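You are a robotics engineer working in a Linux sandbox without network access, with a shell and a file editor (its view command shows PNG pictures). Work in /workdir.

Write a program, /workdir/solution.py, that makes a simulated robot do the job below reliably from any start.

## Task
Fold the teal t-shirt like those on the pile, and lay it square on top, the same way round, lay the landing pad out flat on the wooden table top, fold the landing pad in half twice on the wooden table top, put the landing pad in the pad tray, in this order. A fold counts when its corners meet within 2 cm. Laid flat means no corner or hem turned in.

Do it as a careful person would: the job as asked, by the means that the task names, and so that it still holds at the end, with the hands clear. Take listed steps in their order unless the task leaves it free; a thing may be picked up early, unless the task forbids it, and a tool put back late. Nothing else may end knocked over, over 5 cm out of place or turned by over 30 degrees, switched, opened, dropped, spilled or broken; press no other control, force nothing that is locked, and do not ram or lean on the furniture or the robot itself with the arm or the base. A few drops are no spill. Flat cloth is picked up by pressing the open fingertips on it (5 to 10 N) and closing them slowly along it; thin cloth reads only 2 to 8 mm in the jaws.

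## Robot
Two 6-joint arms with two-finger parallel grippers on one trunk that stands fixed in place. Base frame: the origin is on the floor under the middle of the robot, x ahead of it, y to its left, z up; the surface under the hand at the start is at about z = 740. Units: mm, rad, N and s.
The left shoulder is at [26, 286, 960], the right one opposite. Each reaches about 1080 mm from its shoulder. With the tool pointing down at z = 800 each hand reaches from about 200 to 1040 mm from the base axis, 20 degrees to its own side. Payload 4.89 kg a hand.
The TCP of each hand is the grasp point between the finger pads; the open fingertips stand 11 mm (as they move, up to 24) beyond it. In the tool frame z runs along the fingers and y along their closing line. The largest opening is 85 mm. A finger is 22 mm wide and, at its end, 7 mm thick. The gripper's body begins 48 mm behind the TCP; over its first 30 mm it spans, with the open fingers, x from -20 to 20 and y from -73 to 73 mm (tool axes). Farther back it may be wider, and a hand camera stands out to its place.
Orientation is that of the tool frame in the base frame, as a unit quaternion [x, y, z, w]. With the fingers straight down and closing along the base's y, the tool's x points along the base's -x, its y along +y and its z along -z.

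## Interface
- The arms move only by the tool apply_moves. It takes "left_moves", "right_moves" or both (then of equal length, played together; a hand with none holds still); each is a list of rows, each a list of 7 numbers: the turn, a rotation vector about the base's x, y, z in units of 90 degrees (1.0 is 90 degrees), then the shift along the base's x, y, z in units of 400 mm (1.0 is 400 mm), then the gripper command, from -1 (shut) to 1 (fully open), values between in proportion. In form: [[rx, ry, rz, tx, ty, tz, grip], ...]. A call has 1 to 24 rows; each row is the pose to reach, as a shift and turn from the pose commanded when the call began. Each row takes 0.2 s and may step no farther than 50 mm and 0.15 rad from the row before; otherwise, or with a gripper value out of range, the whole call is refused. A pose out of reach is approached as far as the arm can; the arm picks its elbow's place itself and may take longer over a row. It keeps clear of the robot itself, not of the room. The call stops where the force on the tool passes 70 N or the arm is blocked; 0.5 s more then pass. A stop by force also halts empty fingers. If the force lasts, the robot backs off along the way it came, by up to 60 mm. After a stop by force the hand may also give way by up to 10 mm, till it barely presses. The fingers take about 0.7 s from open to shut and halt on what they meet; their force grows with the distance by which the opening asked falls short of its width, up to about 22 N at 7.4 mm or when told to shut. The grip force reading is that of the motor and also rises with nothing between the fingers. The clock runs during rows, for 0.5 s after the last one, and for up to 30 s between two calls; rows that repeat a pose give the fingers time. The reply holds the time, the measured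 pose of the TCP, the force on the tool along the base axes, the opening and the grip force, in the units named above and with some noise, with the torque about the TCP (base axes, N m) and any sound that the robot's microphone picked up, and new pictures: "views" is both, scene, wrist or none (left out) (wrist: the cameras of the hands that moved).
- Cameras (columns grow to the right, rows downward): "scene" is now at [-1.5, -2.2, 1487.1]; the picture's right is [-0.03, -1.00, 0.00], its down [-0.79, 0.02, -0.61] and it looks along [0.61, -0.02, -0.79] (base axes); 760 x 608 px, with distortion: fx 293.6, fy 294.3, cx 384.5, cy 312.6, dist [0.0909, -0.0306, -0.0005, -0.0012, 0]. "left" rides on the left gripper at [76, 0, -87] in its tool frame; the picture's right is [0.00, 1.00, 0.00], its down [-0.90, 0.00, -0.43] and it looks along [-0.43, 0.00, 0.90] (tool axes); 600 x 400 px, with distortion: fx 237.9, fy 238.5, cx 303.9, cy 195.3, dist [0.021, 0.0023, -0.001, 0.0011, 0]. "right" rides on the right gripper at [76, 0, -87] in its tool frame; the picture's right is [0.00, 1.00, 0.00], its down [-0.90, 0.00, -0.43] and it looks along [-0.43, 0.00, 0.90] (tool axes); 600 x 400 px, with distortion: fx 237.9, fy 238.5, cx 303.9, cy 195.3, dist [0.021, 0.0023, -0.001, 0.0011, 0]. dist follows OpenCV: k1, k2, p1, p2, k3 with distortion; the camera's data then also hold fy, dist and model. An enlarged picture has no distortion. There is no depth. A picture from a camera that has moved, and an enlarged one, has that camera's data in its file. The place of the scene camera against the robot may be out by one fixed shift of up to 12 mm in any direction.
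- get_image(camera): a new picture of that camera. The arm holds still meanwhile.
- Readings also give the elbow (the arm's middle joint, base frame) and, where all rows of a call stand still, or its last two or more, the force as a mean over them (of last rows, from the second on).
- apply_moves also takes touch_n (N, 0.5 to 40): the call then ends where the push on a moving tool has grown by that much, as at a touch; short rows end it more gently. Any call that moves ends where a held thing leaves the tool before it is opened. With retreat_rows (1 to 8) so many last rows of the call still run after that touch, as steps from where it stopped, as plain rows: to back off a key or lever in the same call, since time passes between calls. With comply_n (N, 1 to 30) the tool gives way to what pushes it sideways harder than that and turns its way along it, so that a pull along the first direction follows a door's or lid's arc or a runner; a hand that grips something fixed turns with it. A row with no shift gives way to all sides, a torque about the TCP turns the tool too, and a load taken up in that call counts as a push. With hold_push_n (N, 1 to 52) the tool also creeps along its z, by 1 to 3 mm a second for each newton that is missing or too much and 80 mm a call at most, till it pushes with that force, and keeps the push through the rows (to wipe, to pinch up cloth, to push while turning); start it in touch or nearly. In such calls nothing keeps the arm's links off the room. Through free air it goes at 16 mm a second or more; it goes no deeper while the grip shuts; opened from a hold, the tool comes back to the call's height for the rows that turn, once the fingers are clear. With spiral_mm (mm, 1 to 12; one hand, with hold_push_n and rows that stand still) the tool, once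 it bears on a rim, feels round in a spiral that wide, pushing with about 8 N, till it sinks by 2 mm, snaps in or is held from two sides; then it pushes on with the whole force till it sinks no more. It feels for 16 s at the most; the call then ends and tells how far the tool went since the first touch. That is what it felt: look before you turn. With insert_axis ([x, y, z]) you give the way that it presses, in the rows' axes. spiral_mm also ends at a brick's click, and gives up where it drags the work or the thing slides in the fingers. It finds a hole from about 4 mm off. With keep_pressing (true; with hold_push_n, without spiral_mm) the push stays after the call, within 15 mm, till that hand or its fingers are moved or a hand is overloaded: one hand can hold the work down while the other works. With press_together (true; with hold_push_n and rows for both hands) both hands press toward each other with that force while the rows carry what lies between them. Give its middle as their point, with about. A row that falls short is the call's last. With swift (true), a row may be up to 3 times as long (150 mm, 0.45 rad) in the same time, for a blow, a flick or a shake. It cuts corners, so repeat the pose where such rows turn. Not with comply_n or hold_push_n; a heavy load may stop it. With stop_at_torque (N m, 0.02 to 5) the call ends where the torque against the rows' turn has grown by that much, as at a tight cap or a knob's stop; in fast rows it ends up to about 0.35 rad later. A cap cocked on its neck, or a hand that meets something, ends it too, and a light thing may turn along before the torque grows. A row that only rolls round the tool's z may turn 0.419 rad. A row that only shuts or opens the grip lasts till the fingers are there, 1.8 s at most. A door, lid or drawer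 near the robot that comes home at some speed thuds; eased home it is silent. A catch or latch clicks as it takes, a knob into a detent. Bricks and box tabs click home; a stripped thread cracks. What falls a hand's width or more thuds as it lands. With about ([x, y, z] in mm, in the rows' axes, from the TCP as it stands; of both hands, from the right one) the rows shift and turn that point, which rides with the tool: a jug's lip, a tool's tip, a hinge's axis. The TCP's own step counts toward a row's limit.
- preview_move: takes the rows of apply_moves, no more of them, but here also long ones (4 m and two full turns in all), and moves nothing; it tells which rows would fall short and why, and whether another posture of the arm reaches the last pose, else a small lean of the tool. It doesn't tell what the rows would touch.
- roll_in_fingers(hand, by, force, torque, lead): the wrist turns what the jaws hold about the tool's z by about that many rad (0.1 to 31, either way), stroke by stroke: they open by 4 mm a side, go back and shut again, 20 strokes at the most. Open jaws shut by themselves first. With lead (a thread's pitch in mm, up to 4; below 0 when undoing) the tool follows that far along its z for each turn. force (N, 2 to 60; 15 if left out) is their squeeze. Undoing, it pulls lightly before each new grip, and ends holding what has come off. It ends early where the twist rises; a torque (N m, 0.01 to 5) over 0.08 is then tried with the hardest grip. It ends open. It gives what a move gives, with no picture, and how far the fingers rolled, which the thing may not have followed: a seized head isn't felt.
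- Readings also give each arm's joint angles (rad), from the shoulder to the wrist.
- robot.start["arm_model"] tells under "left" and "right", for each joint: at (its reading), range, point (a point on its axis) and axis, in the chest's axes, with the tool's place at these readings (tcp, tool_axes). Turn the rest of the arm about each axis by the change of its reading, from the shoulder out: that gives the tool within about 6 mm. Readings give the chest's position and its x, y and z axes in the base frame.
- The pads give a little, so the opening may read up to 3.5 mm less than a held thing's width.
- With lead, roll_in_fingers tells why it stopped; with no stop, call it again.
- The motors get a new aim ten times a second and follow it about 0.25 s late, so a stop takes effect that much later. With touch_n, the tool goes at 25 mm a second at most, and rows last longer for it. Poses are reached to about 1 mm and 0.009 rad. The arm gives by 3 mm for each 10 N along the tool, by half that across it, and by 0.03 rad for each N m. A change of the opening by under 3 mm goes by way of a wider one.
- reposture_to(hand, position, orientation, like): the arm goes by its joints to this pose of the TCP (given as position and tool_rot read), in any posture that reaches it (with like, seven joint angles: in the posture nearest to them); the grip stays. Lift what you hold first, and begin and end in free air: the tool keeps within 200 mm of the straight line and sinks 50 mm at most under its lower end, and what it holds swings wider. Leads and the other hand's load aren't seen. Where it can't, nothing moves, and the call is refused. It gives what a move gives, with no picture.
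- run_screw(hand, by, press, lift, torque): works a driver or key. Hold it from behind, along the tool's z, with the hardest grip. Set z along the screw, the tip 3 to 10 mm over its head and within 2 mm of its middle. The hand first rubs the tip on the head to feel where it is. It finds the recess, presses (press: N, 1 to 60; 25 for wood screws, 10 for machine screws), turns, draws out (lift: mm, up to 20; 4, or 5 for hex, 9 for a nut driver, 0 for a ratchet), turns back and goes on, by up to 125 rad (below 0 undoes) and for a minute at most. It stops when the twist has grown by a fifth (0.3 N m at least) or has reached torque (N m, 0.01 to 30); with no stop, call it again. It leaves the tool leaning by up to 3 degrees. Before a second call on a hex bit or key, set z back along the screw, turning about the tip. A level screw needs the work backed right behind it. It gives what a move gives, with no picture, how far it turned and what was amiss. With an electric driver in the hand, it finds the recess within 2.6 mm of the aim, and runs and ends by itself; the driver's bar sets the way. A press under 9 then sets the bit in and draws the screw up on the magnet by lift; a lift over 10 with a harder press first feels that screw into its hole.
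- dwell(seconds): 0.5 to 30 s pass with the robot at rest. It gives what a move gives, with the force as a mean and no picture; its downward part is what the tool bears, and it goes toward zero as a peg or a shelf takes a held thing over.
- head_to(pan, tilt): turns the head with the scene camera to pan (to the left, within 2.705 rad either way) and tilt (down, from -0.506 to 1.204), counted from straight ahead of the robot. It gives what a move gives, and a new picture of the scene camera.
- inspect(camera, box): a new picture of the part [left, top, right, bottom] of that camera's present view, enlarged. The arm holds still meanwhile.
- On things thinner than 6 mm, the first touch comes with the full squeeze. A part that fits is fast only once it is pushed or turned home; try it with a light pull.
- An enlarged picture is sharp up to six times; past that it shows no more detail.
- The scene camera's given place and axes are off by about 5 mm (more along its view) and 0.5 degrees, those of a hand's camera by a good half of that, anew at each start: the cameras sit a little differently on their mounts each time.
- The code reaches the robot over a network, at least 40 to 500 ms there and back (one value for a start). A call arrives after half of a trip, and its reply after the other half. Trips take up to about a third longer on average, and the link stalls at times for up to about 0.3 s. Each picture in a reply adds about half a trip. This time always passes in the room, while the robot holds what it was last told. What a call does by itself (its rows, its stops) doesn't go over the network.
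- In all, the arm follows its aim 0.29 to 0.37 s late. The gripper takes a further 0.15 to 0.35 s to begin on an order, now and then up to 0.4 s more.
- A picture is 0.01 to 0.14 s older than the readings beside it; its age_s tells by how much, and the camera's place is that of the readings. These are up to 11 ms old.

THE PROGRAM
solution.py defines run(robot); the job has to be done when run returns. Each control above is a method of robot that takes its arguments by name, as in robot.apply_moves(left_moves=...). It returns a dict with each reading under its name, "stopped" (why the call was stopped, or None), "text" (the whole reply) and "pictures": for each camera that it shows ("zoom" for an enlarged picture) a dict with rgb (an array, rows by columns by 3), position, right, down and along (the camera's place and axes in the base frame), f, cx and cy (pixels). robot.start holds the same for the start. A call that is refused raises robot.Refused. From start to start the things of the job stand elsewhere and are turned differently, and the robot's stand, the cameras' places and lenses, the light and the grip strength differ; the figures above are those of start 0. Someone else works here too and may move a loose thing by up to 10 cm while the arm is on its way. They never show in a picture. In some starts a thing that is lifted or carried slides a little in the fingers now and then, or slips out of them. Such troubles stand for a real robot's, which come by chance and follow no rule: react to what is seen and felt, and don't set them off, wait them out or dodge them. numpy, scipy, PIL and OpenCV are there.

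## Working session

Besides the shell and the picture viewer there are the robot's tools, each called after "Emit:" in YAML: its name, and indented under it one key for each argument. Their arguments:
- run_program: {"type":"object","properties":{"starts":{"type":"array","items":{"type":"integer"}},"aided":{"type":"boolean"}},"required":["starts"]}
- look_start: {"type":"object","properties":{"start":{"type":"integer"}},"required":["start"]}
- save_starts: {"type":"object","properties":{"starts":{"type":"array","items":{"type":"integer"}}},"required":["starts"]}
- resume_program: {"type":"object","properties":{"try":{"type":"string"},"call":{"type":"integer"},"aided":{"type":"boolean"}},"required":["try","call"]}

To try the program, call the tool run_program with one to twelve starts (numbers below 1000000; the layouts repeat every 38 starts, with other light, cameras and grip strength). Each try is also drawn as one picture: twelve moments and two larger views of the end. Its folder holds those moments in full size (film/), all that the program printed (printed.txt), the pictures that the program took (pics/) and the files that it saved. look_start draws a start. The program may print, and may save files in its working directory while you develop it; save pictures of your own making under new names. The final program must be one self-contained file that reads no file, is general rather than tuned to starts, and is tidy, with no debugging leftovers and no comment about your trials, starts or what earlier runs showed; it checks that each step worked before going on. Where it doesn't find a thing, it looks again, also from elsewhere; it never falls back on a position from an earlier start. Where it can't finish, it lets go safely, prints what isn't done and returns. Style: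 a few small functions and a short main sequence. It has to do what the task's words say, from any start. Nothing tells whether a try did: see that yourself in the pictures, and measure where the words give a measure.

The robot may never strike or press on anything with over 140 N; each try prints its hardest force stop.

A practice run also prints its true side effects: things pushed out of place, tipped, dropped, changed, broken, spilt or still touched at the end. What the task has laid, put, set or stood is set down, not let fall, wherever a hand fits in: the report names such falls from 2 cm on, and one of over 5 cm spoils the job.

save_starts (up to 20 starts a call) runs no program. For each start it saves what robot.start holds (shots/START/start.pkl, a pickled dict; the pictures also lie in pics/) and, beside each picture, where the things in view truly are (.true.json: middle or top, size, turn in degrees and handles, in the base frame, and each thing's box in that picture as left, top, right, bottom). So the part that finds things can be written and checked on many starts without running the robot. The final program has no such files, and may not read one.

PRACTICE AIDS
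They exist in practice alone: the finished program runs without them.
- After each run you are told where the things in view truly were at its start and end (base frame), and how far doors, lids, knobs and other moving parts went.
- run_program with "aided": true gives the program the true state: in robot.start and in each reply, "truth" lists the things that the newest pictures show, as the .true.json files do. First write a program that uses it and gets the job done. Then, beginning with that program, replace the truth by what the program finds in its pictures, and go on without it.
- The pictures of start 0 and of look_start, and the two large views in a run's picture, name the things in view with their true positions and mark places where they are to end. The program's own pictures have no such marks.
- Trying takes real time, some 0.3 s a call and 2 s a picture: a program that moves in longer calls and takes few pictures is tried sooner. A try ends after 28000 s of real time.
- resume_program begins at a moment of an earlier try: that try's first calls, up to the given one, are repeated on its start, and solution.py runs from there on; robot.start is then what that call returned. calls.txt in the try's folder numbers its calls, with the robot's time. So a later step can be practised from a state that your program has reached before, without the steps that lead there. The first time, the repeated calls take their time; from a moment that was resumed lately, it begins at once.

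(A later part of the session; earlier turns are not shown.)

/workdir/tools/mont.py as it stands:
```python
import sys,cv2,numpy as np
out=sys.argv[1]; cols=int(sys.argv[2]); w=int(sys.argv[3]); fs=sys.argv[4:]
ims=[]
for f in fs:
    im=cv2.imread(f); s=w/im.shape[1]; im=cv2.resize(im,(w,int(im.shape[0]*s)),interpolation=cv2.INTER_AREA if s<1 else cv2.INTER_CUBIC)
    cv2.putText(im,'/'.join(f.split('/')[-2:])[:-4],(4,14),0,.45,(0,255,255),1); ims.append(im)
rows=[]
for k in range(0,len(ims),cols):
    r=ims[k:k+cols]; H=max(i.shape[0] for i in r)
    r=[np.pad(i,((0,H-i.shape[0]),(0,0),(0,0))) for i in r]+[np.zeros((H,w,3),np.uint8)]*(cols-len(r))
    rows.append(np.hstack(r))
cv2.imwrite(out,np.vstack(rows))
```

```bash
cd /workdir && cat dev/dbg.py dev/x.py dev/e10.py
```

```text
import pickle, time, sys, os, re
T0 = time.time()
STD = ("time_s", "left_", "right_", "chest", "head", "left joints", "right joints", "stops so far")
np.set_printoptions(suppress=True, precision=2, linewidth=200)


class Spy:
    """wraps the robot: logs calls and truth"""
    def __init__(s, robot):
        s.r = robot; s.start = robot.start; s.Refused = robot.Refused; s.truth = {}; s.n = 0; s.calls = 0; s.last = robot.start
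        sys.stdout = open("log.txt", "w", buffering=1)
        m = re.search(r"start(\d+)", os.getcwd()); s.k = int(m.group(1)) if m else 0
        s.cam = robot.start.get("pictures", {}).get("scene")
        s.note(robot.start)

    def note(s, r):
        t = r.get("truth") or []
        for o in t if isinstance(t, list) else t.get("things", []):
            if o["name"].startswith("folded") and o["centre"][2] < 760: continue
            s.truth.setdefault(o["name"], {}).update(o)
            old = s.truth.get("_" + o["name"])
            if "corners" in o and (old is None or np.abs(np.array(old) - o["own_corners"]).max() > 2):
                s.truth["_" + o["name"]] = o["own_corners"]
                print("    TRUE", o["name"][:4], str([o["own_corners"], o.get("neck"), o["top_z"], o["lies_open"]]).replace(".0,", ",").replace(".0]", "]").replace(" ", ""))

    def __getattr__(s, name):
        def call(**kw):
            r = getattr(s.r, name)(**kw)
            s.calls += 1
            if name == "apply_moves":
                s.last = r
                for l in r["text"].split("\n"):
                    if not l.startswith(STD): print("   ! call", s.calls, l[:200])
                if "hold_push_n" in kw: s.say("   hold")
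            if "scene" in r.get("pictures", {}): s.cam = r["pictures"]["scene"]
            s.note(r)
            return r
        return call

    def say(s, tag=""):
        L = s.last
        print(tag, "#%d t=%.0f w=%.0f" % (s.calls, L["time_s"], time.time() - T0), *["%s %s F%s o%.1f g%.0f" % (h[0], np.round(L[h + "_position"]).astype(int), np.round(L[h + "_wrist_force"]).astype(int), L[h + "_opening"], L[h + "_grip_force"]) for h in HANDS])

    def pic(s, cam, name=None, box=None):
        r = s.inspect(camera=cam, box=box) if box else s.get_image(camera=cam)
        p = r["pictures"]["zoom" if box else cam]
        s.n += 1
        name = "%02d_%s" % (s.n, name or cam)
        pickle.dump({**p, "truth": s.truth}, open(name + ".pkl", "wb"))
        cv2.imwrite(name + ".png", p["rgb"][:, :, ::-1])
        print("  pic", name)
        return p

    def zoom(s, name, at, w=260, z=0):
        c = s.cam or s.get_image(camera="scene")["pictures"]["scene"]
        d = np.r_[at[:2], 740 + z] - c["position"]
        u = c["cx"] + c["f"] * (d @ c["right"]) / (d @ c["along"]); v = c["cy"] + c["f"] * (d @ c["down"]) / (d @ c["along"])
        u = np.clip(u, w / 2, 760 - w / 2); v = np.clip(v, w * .4, 608 - w * .4)
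        return s.pic("scene", name, [int(u - w / 2), int(v - w * .4), int(u + w / 2), int(v + w * .4)])


A = lambda *v: np.array(v, float)
Q = np.pi / 4
def short(o): return 13.0 * (o / 85.0) ** 2.3

def pinch(a, at, push=8, tries=3):
    todo = dict(at)
    for k in range(tries):
        a.go({h: moved(p, (0, 0, 25 if k else 60)) for h, p in todo.items()})
        a.go({h: moved(p, (0, 0, -short(p[6]))) for h, p in todo.items()}, pace=25)
        now = {h: a.at(h) for h in todo}
        shut = {h: moved(p, opening=0) for h, p in now.items()}
        a.play([now, now, shut, shut], hold_push_n=push)
        a.play([{h: moved(a.at(h), 1.5 * UP) for h in todo}] * 3)
        a.robot.say("   squeezed")
        todo = {h: at[h] for h in todo if a.opening(h) < 0.8}
        if not todo: return

def letgo(a, hands, o=20, back=40):
    op = {h: moved(a.at(h), opening=o) for h in hands}
    a.go(op)
    out = {h: moved(p, -rotation(p).apply(back * UP)) for h, p in op.items()}
    a.go(out, pace=15); a.go({h: moved(p, 90 * UP) for h, p in out.items()})

def park(a):
    a.go({"left": pose((560, 560), 300), "right": pose((560, -660), 300)})

def clear_shirt(a, T):
    pinch(a, {"right": pose(T + (-60, -40), 4, 0, opening=66)})
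    a.go({"right": pose(T + (0, -150), 60)}, {"right": pose(T + (60, -200), 380)}, {"right": pose(T + (170, -420), 380)}, {"right": pose(T + (170, -440), 70)})
    letgo(a, ["right"], 60)

def two(c, th, w, u, z, t=0, o=0, out=0, turn=2 * Q):
    U, V = unit(th), unit(th + 2 * Q)
    return {h: pose(c + u * U + SIDE[h] * w * V, z, th - SIDE[h] * turn, t * U + out * SIDE[h] * V, o) for h in HANDS}

def tension(a):
    d = a.at("left")[:2] - a.at("right")[:2]
    return round((np.array(a.state["right_wrist_force"]) - a.state["left_wrist_force"])[:2] @ d / np.linalg.norm(d) / 2, 1)

def run(robot):
    s = Spy(robot); a = Arms(s); var = s.k // 38 - 6; eye = Eye(s)
    T = np.array(s.truth["wooden table top"]["top"][:2])
    C3 = lambda: np.array(s.truth["landing pad"]["own_corners"])
    C = lambda: C3()[:, :2]
    eye.calibrate(a); print("CAL", eye.error[:3], eye.error[3:] * 57.3); pickle.dump((eye.sights, eye.error), open("cal.pkl", "wb"))
    park(a); s.zoom("shirt", T - (100, 0), 260); s.zoom("pad", C().mean(0), 260)
    clear_shirt(a, T)
    c = C(); th = heading(c[3] - c[2]) - 2 * Q; m = c[2:].mean(0) - 190 * unit(th)
    u, w, turn, o, z, zr = [(154, 174, 2 * Q, 48, 2, 25), (174, 154, 0, 48, 2, 25), (170, 170, -Q, 85, 0, 15), (158, 158, -Q, 48, 2, 25)][var % 4]
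    pinch(a, two(m, th, w, u, z, o=o, turn=turn), 7)
    F = []
    for dw in (0, 3, 6, 9, 12):
        P = two(m, th, w + dw, u, 50, turn=turn); a.go(P, P, P, P); F.append(tension(a))
        if F[-1] > 2.5: break
    print("TENS", var % 4, F); w += dw
    m1, t1 = A(600, -80), .7
    K = lambda c, th, u, z: two(c, th, w, u, z, turn=turn)
    if var < 8:
        a.go(K(m, th, 100, 200), K(m, th, 60, 400), K(m1, t1, -210, 395))
        a.go(K(m1, t1, -200, 350), K(m1, t1, u - 40, 45), K(m1, t1, u, zr), pace=30)
    else:
        a.go(K(A(500, 0), -.3, u, 45), K(A(500, -160), .3, u, 45), K(m1, t1, u - 70, 45), K(m1, t1, u, zr), pace=30)
    print("TENS", tension(a))
    letgo(a, HANDS, 60); park(a); s.zoom("flat", m1, 260)
    print("FLAT", s.truth["landing pad"]["lies_open"], s.truth["landing pad"]["top_z"], np.linalg.norm(C() - np.roll(C(), 1, 0), axis=1).round())
    c = C(); m1 = c.mean(0); t1 = heading(c[3] + c[2] - c[0] - c[1]); U = unit(t1); V = unit(t1 + 2 * Q)
    P = two(m1, t1, 172, 0, 2, o=48); du = (0, 3, 6)[var % 3]
    for h, (i, j) in zip(HANDS, ([0, 3], [1, 2])): P[h][:2] = c[i] + (190 - du) * unit(heading(c[j] - c[i])) - SIDE[h] * 17 * V
    d = P["left"][:2] - P["right"][:2]; w = np.linalg.norm(d) / 2; t1 = heading(d) - 2 * Q
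    pinch(a, P, 7); F = []
    for dw in (0, 3, 6, 9, 12):
        P = two(m1, t1, w + dw, 0, 50); a.go(P, P, P, P); F.append(tension(a))
        if F[-1] > 2.5: break
    print("TENS", F); w += dw
    a.go(two(m1, t1, w, 0, 215), two(m1, t1, w, -110, 215), pace=30); print("HANG", C3()[:, 2] - 740)
    a.go(two(m1, t1, w, -105, 180), two(m1, t1, w, 80, 10, .6), pace=20)
    letgo(a, HANDS); park(a); s.zoom("fold1", m1, 220)
    c = C(); R = np.c_[U, V]; print("FOLD1", du, ((c[0] - c[3]) @ R).round(), ((c[1] - c[2]) @ R).round())
    e = c.mean(0); t1 = heading(c[0] + c[3] - c[1] - c[2]) - 2 * Q; U = unit(t1); V = unit(t1 + 2 * Q); R = np.c_[U, V]
    for r, vs in enumerate(((125, -55), (45, -135))):
        k = (var // 2 + 3 * r) % 6
        d, lean, o, turn = [(8, .2, 56, 0), (2, .2, 56, 0), (14, .4, 66, 0), (22, .07, 64, 2 * Q), (22, .2, 64, 2 * Q), (12, .07, 80, Q)][k]
        view = eye.look(m1, 260)
        out = (view.outlines(morph(view.mask("face", "back"), cv2.MORPH_CLOSE, 41), 2)[0] - e) @ R
        top = (view.outlines(morph(view.mask("face"), cv2.MORPH_CLOSE, 41), 4)[0] - e) @ R
        P = {}; ex = []
        for h, v in zip(HANDS, vs):
            u0, u1 = (q[np.abs(q[:, 1] - v) < 10, 0].min() for q in (out, top)); ex.append(round(u1 - u0))
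            P[h] = pose(e + v * V + (u0 + d) * U, 4 + lean * (11 if turn == 0 else 35), t1 - SIDE[h] * turn, -lean * U, o)
        pinch(a, P, 8, 1)
        low = {h: a.at(h) for h in HANDS}
        for _ in range(2): a.go({h: moved(p, 35 * UP) for h, p in low.items()})
        s.zoom("p%d" % k, e, 150); print("RES", k, r, ex, [a.opening(h) for h in HANDS])
        if r: break
        a.go({h: moved(p, 6 * UP) for h, p in low.items()})
        letgo(a, HANDS, 50); park(a)
```

Emit:
run_program:
  starts: [252,290,328,366,404,442,480,518,556,594,632,670]
  aided: true

```text
start 252: the program ran to its end; ended at 148 s after 69 calls; force stops 0; side effects: landing pad is still touched; picture: runs/012_start252/film.png
truly, at the start (base frame, mm): teal t-shirt middle [556.0, -200.0, 742.0], its own corners (two of the hem, then the upper outer ends) [[325.0, -33.0, 742.0], [325.0, -366.0, 742.0], [671.0, -452.0, 743.0], [671.0, 52.0, 743.0]], the middle of its top edge [759.0, -200.0, 742.0], 100% lying open; landing pad middle [462.0, 224.0, 741.0], its own corners [[285.0, 436.0, 741.0], [257.0, 56.0, 730.0], [630.0, 20.0, 751.0], [661.0, 400.0, 741.0]], 100% lying open; wooden table top top [655.0, -200.0, 740.0], turned -90.0 degrees; pad tray top [886.0, 439.0, 744.0], turned -91.0 degrees; pad tray middle [886.0, 439.0, 757.0], turned -91.0 degrees; folded teal t-shirt middle [495.0, -605.0, 771.0], turned -89.0 degrees; folded teal t-shirt middle [505.0, -601.0, 750.0], turned -91.0 degrees
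truly, at the end (base frame, mm): teal t-shirt middle [808.0, -634.0, 774.0], its own corners (two of the hem, then the upper outer ends) [[753.0, -609.0, 741.0], [772.0, -672.0, 741.0], [832.0, -665.0, 741.0], [827.0, -591.0, 741.0]], the middle of its top edge [850.0, -585.0, 767.0], 18% lying open; landing pad middle [592.0, -105.0, 753.0], its own corners [[416.0, -49.0, 752.0], [627.0, -257.0, 787.0], [633.0, -265.0, 791.0], [426.0, -27.0, 741.0]], 44% lying open; wooden table top top [655.0, -200.0, 740.0], turned -90.0 degrees; pad tray top [886.0, 439.0, 744.0], turned -91.0 degrees; folded teal t-shirt middle [505.0, -601.0, 750.0], turned -91.0 degrees; folded teal t-shirt middle [495.0, -605.0, 771.0], turned -89.0 degrees

start 290: the program ran to its end; ended at 152 s after 82 calls; force stops 1, the hardest at 70 N; side effects: none; picture: runs/012_start290/film.png
truly, at the start (base frame, mm): teal t-shirt middle [556.0, -200.0, 742.0], its own corners (two of the hem, then the upper outer ends) [[325.0, -33.0, 742.0], [325.0, -366.0, 742.0], [671.0, -452.0, 743.0], [671.0, 52.0, 743.0]], the middle of its top edge [759.0, -200.0, 742.0], 100% lying open; landing pad middle [462.0, 224.0, 741.0], its own corners [[285.0, 436.0, 741.0], [257.0, 56.0, 730.0], [630.0, 20.0, 751.0], [661.0, 400.0, 741.0]], 100% lying open; wooden table top top [655.0, -200.0, 740.0], turned -90.0 degrees; pad tray top [886.0, 439.0, 744.0], turned -91.0 degrees; pad tray middle [886.0, 439.0, 757.0], turned -91.0 degrees
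truly, at the end (base frame, mm): teal t-shirt middle [809.0, -628.0, 773.0], its own corners (two of the hem, then the upper outer ends) [[746.0, -601.0, 741.0], [771.0, -631.0, 742.0], [848.0, -675.0, 741.0], [819.0, -605.0, 741.0]], the middle of its top edge [885.0, -624.0, 742.0], 17% lying open; landing pad middle [649.0, -199.0, 750.0], its own corners [[492.0, -107.0, 741.0], [644.0, -348.0, 742.0], [848.0, -73.0, 741.0], [655.0, -334.0, 741.0]], 41% lying open; wooden table top top [655.0, -200.0, 740.0], turned -90.0 degrees; pad tray top [886.0, 439.0, 744.0], turned -91.0 degrees; folded teal t-shirt middle [495.0, -605.0, 771.0], turned -89.0 degrees; folded teal t-shirt middle [505.0, -601.0, 750.0], turned -91.0 degrees

start 328: the program crashed; ended at 161 s after 79 calls; force stops 0; side effects: none; picture: runs/012_start328/film.png
truly, at the start (base frame, mm): teal t-shirt middle [556.0, -200.0, 742.0], its own corners (two of the hem, then the upper outer ends) [[325.0, -33.0, 742.0], [325.0, -366.0, 742.0], [671.0, -452.0, 743.0], [671.0, 52.0, 743.0]], the middle of its top edge [759.0, -200.0, 742.0], 100% lying open; landing pad middle [462.0, 224.0, 741.0], its own corners [[285.0, 436.0, 741.0], [257.0, 56.0, 730.0], [630.0, 20.0, 751.0], [661.0, 400.0, 741.0]], 100% lying open; wooden table top top [655.0, -200.0, 740.0], turned -90.0 degrees; pad tray top [886.0, 439.0, 744.0], turned -91.0 degrees; folded teal t-shirt middle [495.0, -605.0, 771.0], turned -89.0 degrees; folded teal t-shirt middle [505.0, -601.0, 750.0], turned -91.0 degrees
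truly, at the end (base frame, mm): teal t-shirt middle [820.0, -626.0, 774.0], its own corners (two of the hem, then the upper outer ends) [[814.0, -610.0, 741.0], [770.0, -599.0, 742.0], [876.0, -666.0, 741.0], [833.0, -617.0, 741.0]], the middle of its top edge [894.0, -644.0, 741.0], 16% lying open; landing pad middle [442.0, 49.0, 753.0], its own corners [[437.0, 12.0, 766.0], [330.0, -73.0, 741.0], [351.0, 96.0, 741.0], [516.0, 209.0, 741.0]], 38% lying open; wooden table top top [655.0, -200.0, 740.0], turned -90.0 degrees; pad tray top [886.0, 439.0, 744.0], turned -91.0 degrees; folded teal t-shirt middle [495.0, -605.0, 771.0], turned -89.0 degrees; folded teal t-shirt middle [505.0, -601.0, 750.0], turned -91.0 degrees
Traceback (most recent call last):
  File "solution.py", line 393, in run
    u0, u1 = (q[np.abs(q[:, 1] - v) < 10, 0].min() for q in (out, top)); ex.append(round(u1 - u0))
    ^^^^^^
  File "solution.py", line 393, in <genexpr>
    u0, u1 = (q[np.abs(q[:, 1] - v) < 10, 0].min() for q in (out, top)); ex.append(round(u1 - u0))
              ~~~~~~~~~~~~~~~~~~~~~~~~~~~~~~~~~~^^
ValueError: zero-size array to reduction operation minimum which has no identity

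start 366: the program ran to its end; ended at 172 s after 78 calls; force stops 0; side effects: landing pad is still touched; picture: runs/012_start366/film.png
truly, at the start (base frame, mm): teal t-shirt middle [556.0, -200.0, 742.0], its own corners (two of the hem, then the upper outer ends) [[325.0, -33.0, 742.0], [325.0, -366.0, 742.0], [671.0, -452.0, 743.0], [671.0, 52.0, 743.0]], the middle of its top edge [759.0, -200.0, 742.0], 100% lying open; landing pad middle [462.0, 224.0, 741.0], its own corners [[285.0, 436.0, 741.0], [257.0, 56.0, 730.0], [630.0, 20.0, 751.0], [661.0, 400.0, 741.0]], 100% lying open; wooden table top top [655.0, -200.0, 740.0], turned -90.0 degrees; pad tray top [886.0, 439.0, 744.0], turned -91.0 degrees; pad tray middle [886.0, 439.0, 757.0], turned -91.0 degrees
truly, at the end (base frame, mm): teal t-shirt middle [820.0, -622.0, 775.0], its own corners (two of the hem, then the upper outer ends) [[732.0, -590.0, 742.0], [756.0, -633.0, 742.0], [841.0, -664.0, 741.0], [815.0, -603.0, 741.0]], the middle of its top edge [898.0, -632.0, 741.0], 17% lying open; landing pad middle [593.0, -57.0, 746.0], its own corners [[408.0, 43.0, 741.0], [616.0, -252.0, 742.0], [639.0, -256.0, 742.0], [444.0, 27.0, 741.0]], 50% lying open; wooden table top top [655.0, -200.0, 740.0], turned -90.0 degrees; pad tray top [886.0, 439.0, 744.0], turned -91.0 degrees; folded teal t-shirt middle [505.0, -601.0, 750.0], turned -91.0 degrees; folded teal t-shirt middle [495.0, -605.0, 771.0], turned -89.0 degrees

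start 404: the program ran to its end; ended at 150 s after 67 calls; force stops 0; side effects: landing pad is still touched; picture: runs/012_start404/film.png
truly, at the start (base frame, mm): teal t-shirt middle [556.0, -200.0, 742.0], its own corners (two of the hem, then the upper outer ends) [[325.0, -33.0, 742.0], [325.0, -366.0, 742.0], [671.0, -452.0, 743.0], [671.0, 52.0, 743.0]], the middle of its top edge [759.0, -200.0, 742.0], 100% lying open; landing pad middle [462.0, 224.0, 741.0], its own corners [[285.0, 436.0, 741.0], [257.0, 56.0, 730.0], [630.0, 20.0, 751.0], [661.0, 400.0, 741.0]], 100% lying open; wooden table top top [655.0, -200.0, 740.0], turned -90.0 degrees; pad tray top [886.0, 439.0, 744.0], turned -91.0 degrees
truly, at the end (base frame, mm): teal t-shirt middle [810.0, -630.0, 776.0], its own corners (two of the hem, then the upper outer ends) [[716.0, -589.0, 742.0], [782.0, -621.0, 741.0], [813.0, -667.0, 741.0], [825.0, -585.0, 741.0]], the middle of its top edge [841.0, -561.0, 786.0], 18% lying open; landing pad middle [581.0, -100.0, 751.0], its own corners [[410.0, -59.0, 742.0], [597.0, -266.0, 786.0], [602.0, -280.0, 742.0], [411.0, -53.0, 741.0]], 45% lying open; wooden table top top [655.0, -200.0, 740.0], turned -90.0 degrees; pad tray top [886.0, 439.0, 744.0], turned -91.0 degrees; folded teal t-shirt middle [505.0, -601.0, 750.0], turned -91.0 degrees; folded teal t-shirt middle [495.0, -605.0, 771.0], turned -89.0 degrees

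start 442: the program ran to its end; ended at 148 s after 68 calls; force stops 0; side effects: landing pad is still touched; picture: runs/012_start442/film.png
truly, at the start (base frame, mm): teal t-shirt middle [556.0, -200.0, 742.0], its own corners (two of the hem, then the upper outer ends) [[325.0, -33.0, 742.0], [325.0, -366.0, 742.0], [671.0, -452.0, 743.0], [671.0, 52.0, 743.0]], the middle of its top edge [759.0, -200.0, 742.0], 100% lying open; landing pad middle [462.0, 224.0, 741.0], its own corners [[285.0, 436.0, 741.0], [257.0, 56.0, 730.0], [630.0, 20.0, 751.0], [661.0, 400.0, 741.0]], 100% lying open; wooden table top top [655.0, -200.0, 740.0], turned -90.0 degrees; pad tray top [886.0, 439.0, 744.0], turned -91.0 degrees; pad tray middle [886.0, 439.0, 757.0], turned -91.0 degrees
truly, at the end (base frame, mm): teal t-shirt middle [815.0, -629.0, 775.0], its own corners (two of the hem, then the upper outer ends) [[769.0, -607.0, 741.0], [754.0, -627.0, 741.0], [829.0, -686.0, 741.0], [796.0, -618.0, 741.0]], the middle of its top edge [899.0, -623.0, 744.0], 18% lying open; landing pad middle [603.0, -97.0, 753.0], its own corners [[413.0, -44.0, 747.0], [626.0, -265.0, 782.0], [632.0, -276.0, 741.0], [437.0, -62.0, 741.0]], 45% lying open; wooden table top top [655.0, -200.0, 740.0], turned -90.0 degrees; folded teal t-shirt middle [505.0, -601.0, 750.0], turned -91.0 degrees; folded teal t-shirt middle [495.0, -605.0, 771.0], turned -89.0 degrees

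start 480: the program ran to its end; ended at 165 s after 74 calls; force stops 0; side effects: landing pad is still touched; picture: runs/012_start480/film.png
truly, at the start (base frame, mm): teal t-shirt middle [556.0, -200.0, 742.0], its own corners (two of the hem, then the upper outer ends) [[325.0, -33.0, 742.0], [325.0, -366.0, 742.0], [671.0, -452.0, 743.0], [671.0, 53.0, 743.0]], the middle of its top edge [759.0, -200.0, 742.0], 100% lying open; landing pad middle [462.0, 224.0, 741.0], its own corners [[285.0, 437.0, 741.0], [257.0, 56.0, 730.0], [630.0, 20.0, 751.0], [661.0, 400.0, 741.0]], 100% lying open; wooden table top top [655.0, -200.0, 740.0], turned -90.0 degrees; pad tray top [886.0, 439.0, 744.0], turned -91.0 degrees; pad tray middle [886.0, 439.0, 757.0], turned -91.0 degrees; folded teal t-shirt middle [495.0, -604.0, 771.0], turned -89.0 degrees; folded teal t-shirt middle [505.0, -600.0, 750.0], turned -91.0 degrees
truly, at the end (base frame, mm): teal t-shirt middle [819.0, -632.0, 776.0], its own corners (two of the hem, then the upper outer ends) [[760.0, -615.0, 741.0], [765.0, -648.0, 741.0], [846.0, -662.0, 741.0], [813.0, -626.0, 741.0]], the middle of its top edge [913.0, -653.0, 742.0], 17% lying open; landing pad middle [580.0, -81.0, 748.0], its own corners [[398.0, -41.0, 741.0], [593.0, -260.0, 741.0], [638.0, -266.0, 744.0], [413.0, -46.0, 741.0]], 48% lying open; pad tray top [886.0, 439.0, 744.0], turned -91.0 degrees; folded teal t-shirt middle [505.0, -600.0, 750.0], turned -91.0 degrees; folded teal t-shirt middle [495.0, -604.0, 771.0], turned -89.0 degrees

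start 518: the program ran to its end; ended at 163 s after 78 calls; force stops 0; side effects: landing pad is still touched; picture: runs/012_start518/film.png
truly, at the start (base frame, mm): teal t-shirt middle [556.0, -200.0, 742.0], its own corners (two of the hem, then the upper outer ends) [[325.0, -33.0, 742.0], [325.0, -366.0, 742.0], [671.0, -452.0, 743.0], [671.0, 52.0, 743.0]], the middle of its top edge [759.0, -200.0, 742.0], 100% lying open; landing pad middle [462.0, 224.0, 741.0], its own corners [[285.0, 436.0, 741.0], [257.0, 56.0, 730.0], [630.0, 20.0, 751.0], [661.0, 400.0, 741.0]], 100% lying open; wooden table top top [655.0, -200.0, 740.0], turned -90.0 degrees; pad tray top [886.0, 439.0, 744.0], turned -91.0 degrees; pad tray middle [886.0, 439.0, 757.0], turned -91.0 degrees
truly, at the end (base frame, mm): teal t-shirt middle [809.0, -621.0, 773.0], its own corners (two of the hem, then the upper outer ends) [[769.0, -578.0, 741.0], [765.0, -652.0, 742.0], [826.0, -687.0, 741.0], [813.0, -601.0, 741.0]], the middle of its top edge [901.0, -613.0, 742.0], 18% lying open; landing pad middle [609.0, -66.0, 746.0], its own corners [[427.0, -3.0, 741.0], [609.0, -252.0, 741.0], [652.0, -261.0, 743.0], [446.0, 21.0, 741.0]], 50% lying open; wooden table top top [655.0, -200.0, 740.0], turned -90.0 degrees; pad tray top [886.0, 439.0, 744.0], turned -91.0 degrees; folded teal t-shirt middle [505.0, -601.0, 750.0], turned -91.0 degrees; folded teal t-shirt middle [495.0, -605.0, 771.0], turned -89.0 degrees

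start 556: the program ran to its end; ended at 171 s after 74 calls; force stops 0; side effects: landing pad is still touched; picture: runs/012_start556/film.png
truly, at the start (base frame, mm): teal t-shirt middle [556.0, -200.0, 742.0], its own corners (two of the hem, then the upper outer ends) [[325.0, -33.0, 742.0], [325.0, -366.0, 742.0], [671.0, -452.0, 743.0], [671.0, 52.0, 743.0]], the middle of its top edge [759.0, -200.0, 742.0], 100% lying open; landing pad middle [462.0, 224.0, 741.0], its own corners [[285.0, 436.0, 741.0], [257.0, 56.0, 730.0], [630.0, 20.0, 751.0], [661.0, 400.0, 741.0]], 100% lying open; wooden table top top [655.0, -200.0, 740.0], turned -90.0 degrees; pad tray top [886.0, 439.0, 744.0], turned -91.0 degrees; pad tray middle [886.0, 439.0, 757.0], turned -91.0 degrees
truly, at the end (base frame, mm): teal t-shirt middle [814.0, -624.0, 774.0], its own corners (two of the hem, then the upper outer ends) [[779.0, -579.0, 742.0], [752.0, -637.0, 741.0], [842.0, -670.0, 741.0], [820.0, -580.0, 741.0]], the middle of its top edge [902.0, -633.0, 743.0], 17% lying open; landing pad middle [596.0, -61.0, 753.0], its own corners [[541.0, 10.0, 741.0], [601.0, -277.0, 741.0], [586.0, -207.0, 741.0], [527.0, 126.0, 742.0]], 46% lying open; wooden table top top [655.0, -200.0, 740.0], turned -90.0 degrees; folded teal t-shirt middle [505.0, -601.0, 750.0], turned -91.0 degrees; folded teal t-shirt middle [495.0, -605.0, 771.0], turned -89.0 degrees

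start 594: the program ran to its end; ended at 166 s after 73 calls; force stops 0; side effects: none; picture: runs/012_start594/film.png
truly, at the start (base frame, mm): teal t-shirt middle [556.0, -200.0, 742.0], its own corners (two of the hem, then the upper outer ends) [[325.0, -33.0, 742.0], [325.0, -366.0, 742.0], [671.0, -452.0, 743.0], [671.0, 52.0, 743.0]], the middle of its top edge [759.0, -200.0, 742.0], 100% lying open; landing pad middle [462.0, 224.0, 741.0], its own corners [[285.0, 436.0, 741.0], [257.0, 56.0, 730.0], [630.0, 20.0, 751.0], [661.0, 400.0, 741.0]], 100% lying open; wooden table top top [655.0, -200.0, 740.0], turned -90.0 degrees; pad tray top [886.0, 439.0, 744.0], turned -91.0 degrees; pad tray middle [886.0, 439.0, 757.0], turned -91.0 degrees
truly, at the end (base frame, mm): teal t-shirt middle [821.0, -629.0, 776.0], its own corners (two of the hem, then the upper outer ends) [[784.0, -606.0, 741.0], [758.0, -613.0, 741.0], [850.0, -638.0, 741.0], [808.0, -603.0, 741.0]], the middle of its top edge [885.0, -686.0, 742.0], 17% lying open; landing pad middle [602.0, -20.0, 749.0], its own corners [[459.0, 55.0, 741.0], [534.0, -206.0, 741.0], [558.0, -121.0, 742.0], [651.0, 203.0, 741.0]], 48% lying open; pad tray top [886.0, 439.0, 744.0], turned -91.0 degrees

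start 632: the program ran to its end; ended at 153 s after 69 calls; force stops 0; side effects: landing pad is still touched; picture: runs/012_start632/film.png
truly, at the start (base frame, mm): teal t-shirt middle [556.0, -200.0, 742.0], its own corners (two of the hem, then the upper outer ends) [[325.0, -33.0, 742.0], [325.0, -366.0, 742.0], [671.0, -452.0, 743.0], [671.0, 53.0, 743.0]], the middle of its top edge [759.0, -200.0, 742.0], 100% lying open; landing pad middle [462.0, 224.0, 741.0], its own corners [[285.0, 437.0, 741.0], [257.0, 56.0, 730.0], [630.0, 20.0, 751.0], [661.0, 400.0, 741.0]], 100% lying open; wooden table top top [655.0, -200.0, 740.0], turned -90.0 degrees; pad tray top [886.0, 439.0, 744.0], turned -91.0 degrees; folded teal t-shirt middle [495.0, -604.0, 771.0], turned -89.0 degrees; folded teal t-shirt middle [505.0, -600.0, 750.0], turned -91.0 degrees
truly, at the end (base frame, mm): teal t-shirt middle [812.0, -631.0, 774.0], its own corners (two of the hem, then the upper outer ends) [[778.0, -572.0, 742.0], [771.0, -648.0, 741.0], [857.0, -697.0, 741.0], [823.0, -600.0, 741.0]], the middle of its top edge [903.0, -626.0, 752.0], 17% lying open; landing pad middle [591.0, -16.0, 755.0], its own corners [[436.0, 59.0, 748.0], [557.0, -196.0, 741.0], [620.0, -121.0, 741.0], [624.0, 169.0, 741.0]], 46% lying open; wooden table top top [655.0, -200.0, 740.0], turned -90.0 degrees; pad tray top [886.0, 439.0, 744.0], turned -91.0 degrees; folded teal t-shirt middle [505.0, -600.0, 750.0], turned -91.0 degrees

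start 670: the program ran to its end; ended at 144 s after 73 calls; force stops 0; side effects: none; picture: runs/012_start670/film.png
truly, at the start (base frame, mm): teal t-shirt middle [556.0, -200.0, 742.0], its own corners (two of the hem, then the upper outer ends) [[325.0, -33.0, 742.0], [325.0, -366.0, 742.0], [671.0, -452.0, 743.0], [671.0, 52.0, 743.0]], the middle of its top edge [759.0, -200.0, 742.0], 100% lying open; landing pad middle [462.0, 224.0, 741.0], its own corners [[285.0, 436.0, 741.0], [257.0, 56.0, 730.0], [630.0, 20.0, 751.0], [661.0, 400.0, 741.0]], 100% lying open; wooden table top top [655.0, -200.0, 740.0], turned -90.0 degrees; pad tray top [886.0, 439.0, 744.0], turned -91.0 degrees; pad tray middle [886.0, 439.0, 757.0], turned -91.0 degrees
truly, at the end (base frame, mm): teal t-shirt middle [805.0, -627.0, 773.0], its own corners (two of the hem, then the upper outer ends) [[750.0, -585.0, 741.0], [778.0, -654.0, 742.0], [839.0, -682.0, 741.0], [820.0, -602.0, 741.0]], the middle of its top edge [901.0, -600.0, 742.0], 19% lying open; landing pad middle [640.0, -63.0, 747.0], its own corners [[481.0, 43.0, 741.0], [606.0, -242.0, 741.0], [657.0, -236.0, 748.0], [497.0, 31.0, 741.0]], 45% lying open; wooden table top top [655.0, -200.0, 740.0], turned -90.0 degrees; folded teal t-shirt middle [505.0, -601.0, 750.0], turned -91.0 degrees; folded teal t-shirt middle [495.0, -605.0, 771.0], turned -89.0 degrees
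```

```bash
cd /workdir && for k in 252 290 328 366 404 442 480 518 556 594 632 670; do echo "== $k var $((k/38-6))"; grep -E "^(CAL|TENS|FLAT|HANG|FOLD1|RES)" runs/012_start$k/log.txt | tr '\n' ';'; echo; done; python3 tools/mont.py my/a.png 4 450 runs/012_start*/03_flat.png; python3 tools/mont.py my/b.png 4 450 runs/012_start*/04_fold1.png
```

```text
== 252 var 0
CAL [ 2.21  2.09 -4.13] [ 0.08  0.56 -0.19];TENS 0 [np.float64(0.7), np.float64(2.2), np.float64(7.1)];TENS 6.9;FLAT 0.95 759.0 [315. 383. 334. 368.];TENS [np.float64(-0.3), np.float64(4.5)];HANG [50. 44. 53. 47.];FOLD1 0 [-1. 18.] [-10.   2.];RES 0 0 [0, 0] [0.2, 3.2];RES 3 1 [3, 0] [2.0, 2.3];
== 290 var 1
CAL [-0.87 -1.6  -5.37] [ 0.1  -0.01  0.19];TENS 1 [np.float64(42.7)];TENS 0.2;FLAT 0.41 774.0 [279. 285. 342. 325.];TENS [np.float64(-0.1), np.float64(-0.2), np.float64(-0.1), np.float64(-0.3), np.float64(0.2)];HANG [1. 2. 1. 1.];FOLD1 3 [-132.  246.] [-238. -246.];RES 0 0 [1, 6] [0.0, 0.3];RES 3 1 [1, 6] [0.0, 0.0];
== 328 var 2
CAL [ 0.1  -0.93 -6.29] [-0.09 -0.05 -0.43];TENS 2 [np.float64(-0.1), np.float64(0.3), np.float64(-0.1), np.float64(-0.2), np.float64(-0.3)];TENS 0.3;FLAT 0.31 791.0 [336. 116. 134. 324.];TENS [np.float64(-0.1), np.float64(-0.4), np.float64(0.5), np.float64(1.1), np.float64(2.2)];HANG [137.  72.   1.  80.];FOLD1 6 [-110. -166.] [ -80. -168.];RES 1 0 [50, 215] [0.8, 2.5];
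== 366 var 3
CAL [-3.74  1.39  0.74] [-0.42 -0.31 -0.01];TENS 3 [np.float64(0.9), np.float64(2.8)];TENS 1.5;FLAT 0.92 762.0 [333. 383. 374. 320.];TENS [np.float64(-0.2), np.float64(-0.2), np.float64(0.7), np.float64(5.3)];HANG [50. 42. 49. 44.];FOLD1 0 [-25.  32.] [-9. -1.];RES 1 0 [2, 0] [3.1, 0.0];RES 4 1 [9, 0] [2.1, 0.1];
== 404 var 4
CAL [-2.19  0.83  1.51] [-0.18 -0.06  0.1 ];TENS 0 [np.float64(0.5), np.float64(2.8)];TENS 5.9;FLAT 0.95 759.0 [317. 383. 327. 371.];TENS [np.float64(0.9), np.float64(2.7)];HANG [50. 32. 44. 47.];FOLD1 3 [-3. 10.] [-7.  0.];RES 2 0 [1, 4] [2.5, 0.8];RES 5 1 [14, 0] [2.5, 2.3];
== 442 var 5
CAL [-3.45  4.81  0.18] [-0.4   0.34  0.12];TENS 1 [np.float64(21.3)];TENS 31.8;FLAT 1.0 751.0 [372. 383. 375. 368.];TENS [np.float64(0.6), np.float64(1.3), np.float64(6.0)];HANG [51. 45. 50. 52.];FOLD1 6 [-5. 15.] [-6.  8.];RES 2 0 [0, 2] [0.0, 0.0];RES 5 1 [5, 0] [2.9, 2.5];
== 480 var 6
CAL [-8.27 13.7  -3.1 ] [ 0.06 -0.08 -0.02];TENS 2 [np.float64(9.3)];TENS 9.1;FLAT 0.95 764.0 [366. 383. 355. 360.];TENS [np.float64(-0.0), np.float64(-0.3), np.float64(0.0), np.float64(2.1), np.float64(5.5)];HANG [49. 46. 50. 46.];FOLD1 0 [-2. 17.] [-7.  4.];RES 3 0 [0, 0] [2.5, 2.9];RES 0 1 [28, 0] [2.7, 0.2];
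== 518 var 7
CAL [ 5.47  4.8  -9.32] [-0.33 -0.27  0.09];TENS 3 [np.float64(0.3), np.float64(2.6)];TENS 2.8;FLAT 0.96 758.0 [369. 383. 372. 354.];TENS [np.float64(-0.5), np.float64(0.1), np.float64(0.8), np.float64(3.7)];HANG [51. 44. 48. 47.];FOLD1 3 [-2. 20.] [-6.  5.];RES 3 0 [0, 0] [1.7, 2.2];RES 0 1 [1, 0] [2.1, 0.0];
== 556 var 8
CAL [2.47 5.9  3.89] [ 0.07  0.88 -0.14];TENS 0 [np.float64(1.0), np.float64(4.0)];TENS 3.5;FLAT 0.82 772.0 [210. 383. 331. 367.];TENS [np.float64(-0.1), np.float64(0.6), np.float64(-0.5), np.float64(0.4), np.float64(0.1)];HANG [  1.  52.  55. 159.];FOLD1 6 [-63. -56.] [  7. -77.];RES 4 0 [2, 0] [2.9, 2.4];RES 1 1 [0, 0] [7.0, 0.2];
== 594 var 9
CAL [-4.16  4.49 -6.82] [-0.26  0.35  0.07];TENS 1 [np.float64(19.4)];TENS 18.8;FLAT 0.77 771.0 [189. 381. 371. 354.];TENS [np.float64(0.1), np.float64(0.2), np.float64(0.3), np.float64(0.0), np.float64(0.6)];HANG [  1.  46.  61. 207.];FOLD1 0 [-227.  -68.] [-21. -65.];RES 4 0 [0, -1] [1.5, 2.0];RES 1 1 [-1, -1] [0.0, 0.0];
== 632 var 10
CAL [ -3.36  -2.71 -12.21] [-0.29 -0.57 -0.3 ];TENS 2 [np.float64(11.4)];TENS 8.4;FLAT 0.69 774.0 [191. 381. 368. 317.];TENS [np.float64(-0.6), np.float64(0.4), np.float64(0.2), np.float64(-0.4), np.float64(0.1)];HANG [  1.  51.  74. 213.];FOLD1 3 [-189.  -55.] [-64. -64.];RES 5 0 [0, -1] [1.7, 0.0];RES 2 1 [0, -1] [0.0, 2.9];
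== 670 var 11
CAL [-7.4   4.86 -5.33] [-0.18 -0.29  0.12];TENS 3 [np.float64(-0.1), np.float64(0.1), np.float64(-0.7), np.float64(-0.0), np.float64(0.5)];TENS -0.6;FLAT 0.74 772.0 [370. 383. 365. 195.];TENS [np.float64(0.1), np.float64(0.5), np.float64(0.4), np.float64(-0.1), np.float64(0.9)];HANG [53. 44. 55. 48.];FOLD1 6 [-4. 27.] [-29.  -2.];RES 5 0 [4, 0] [1.9, 10.5];RES 2 1 [30, 0] [0.6, 0.0];
```

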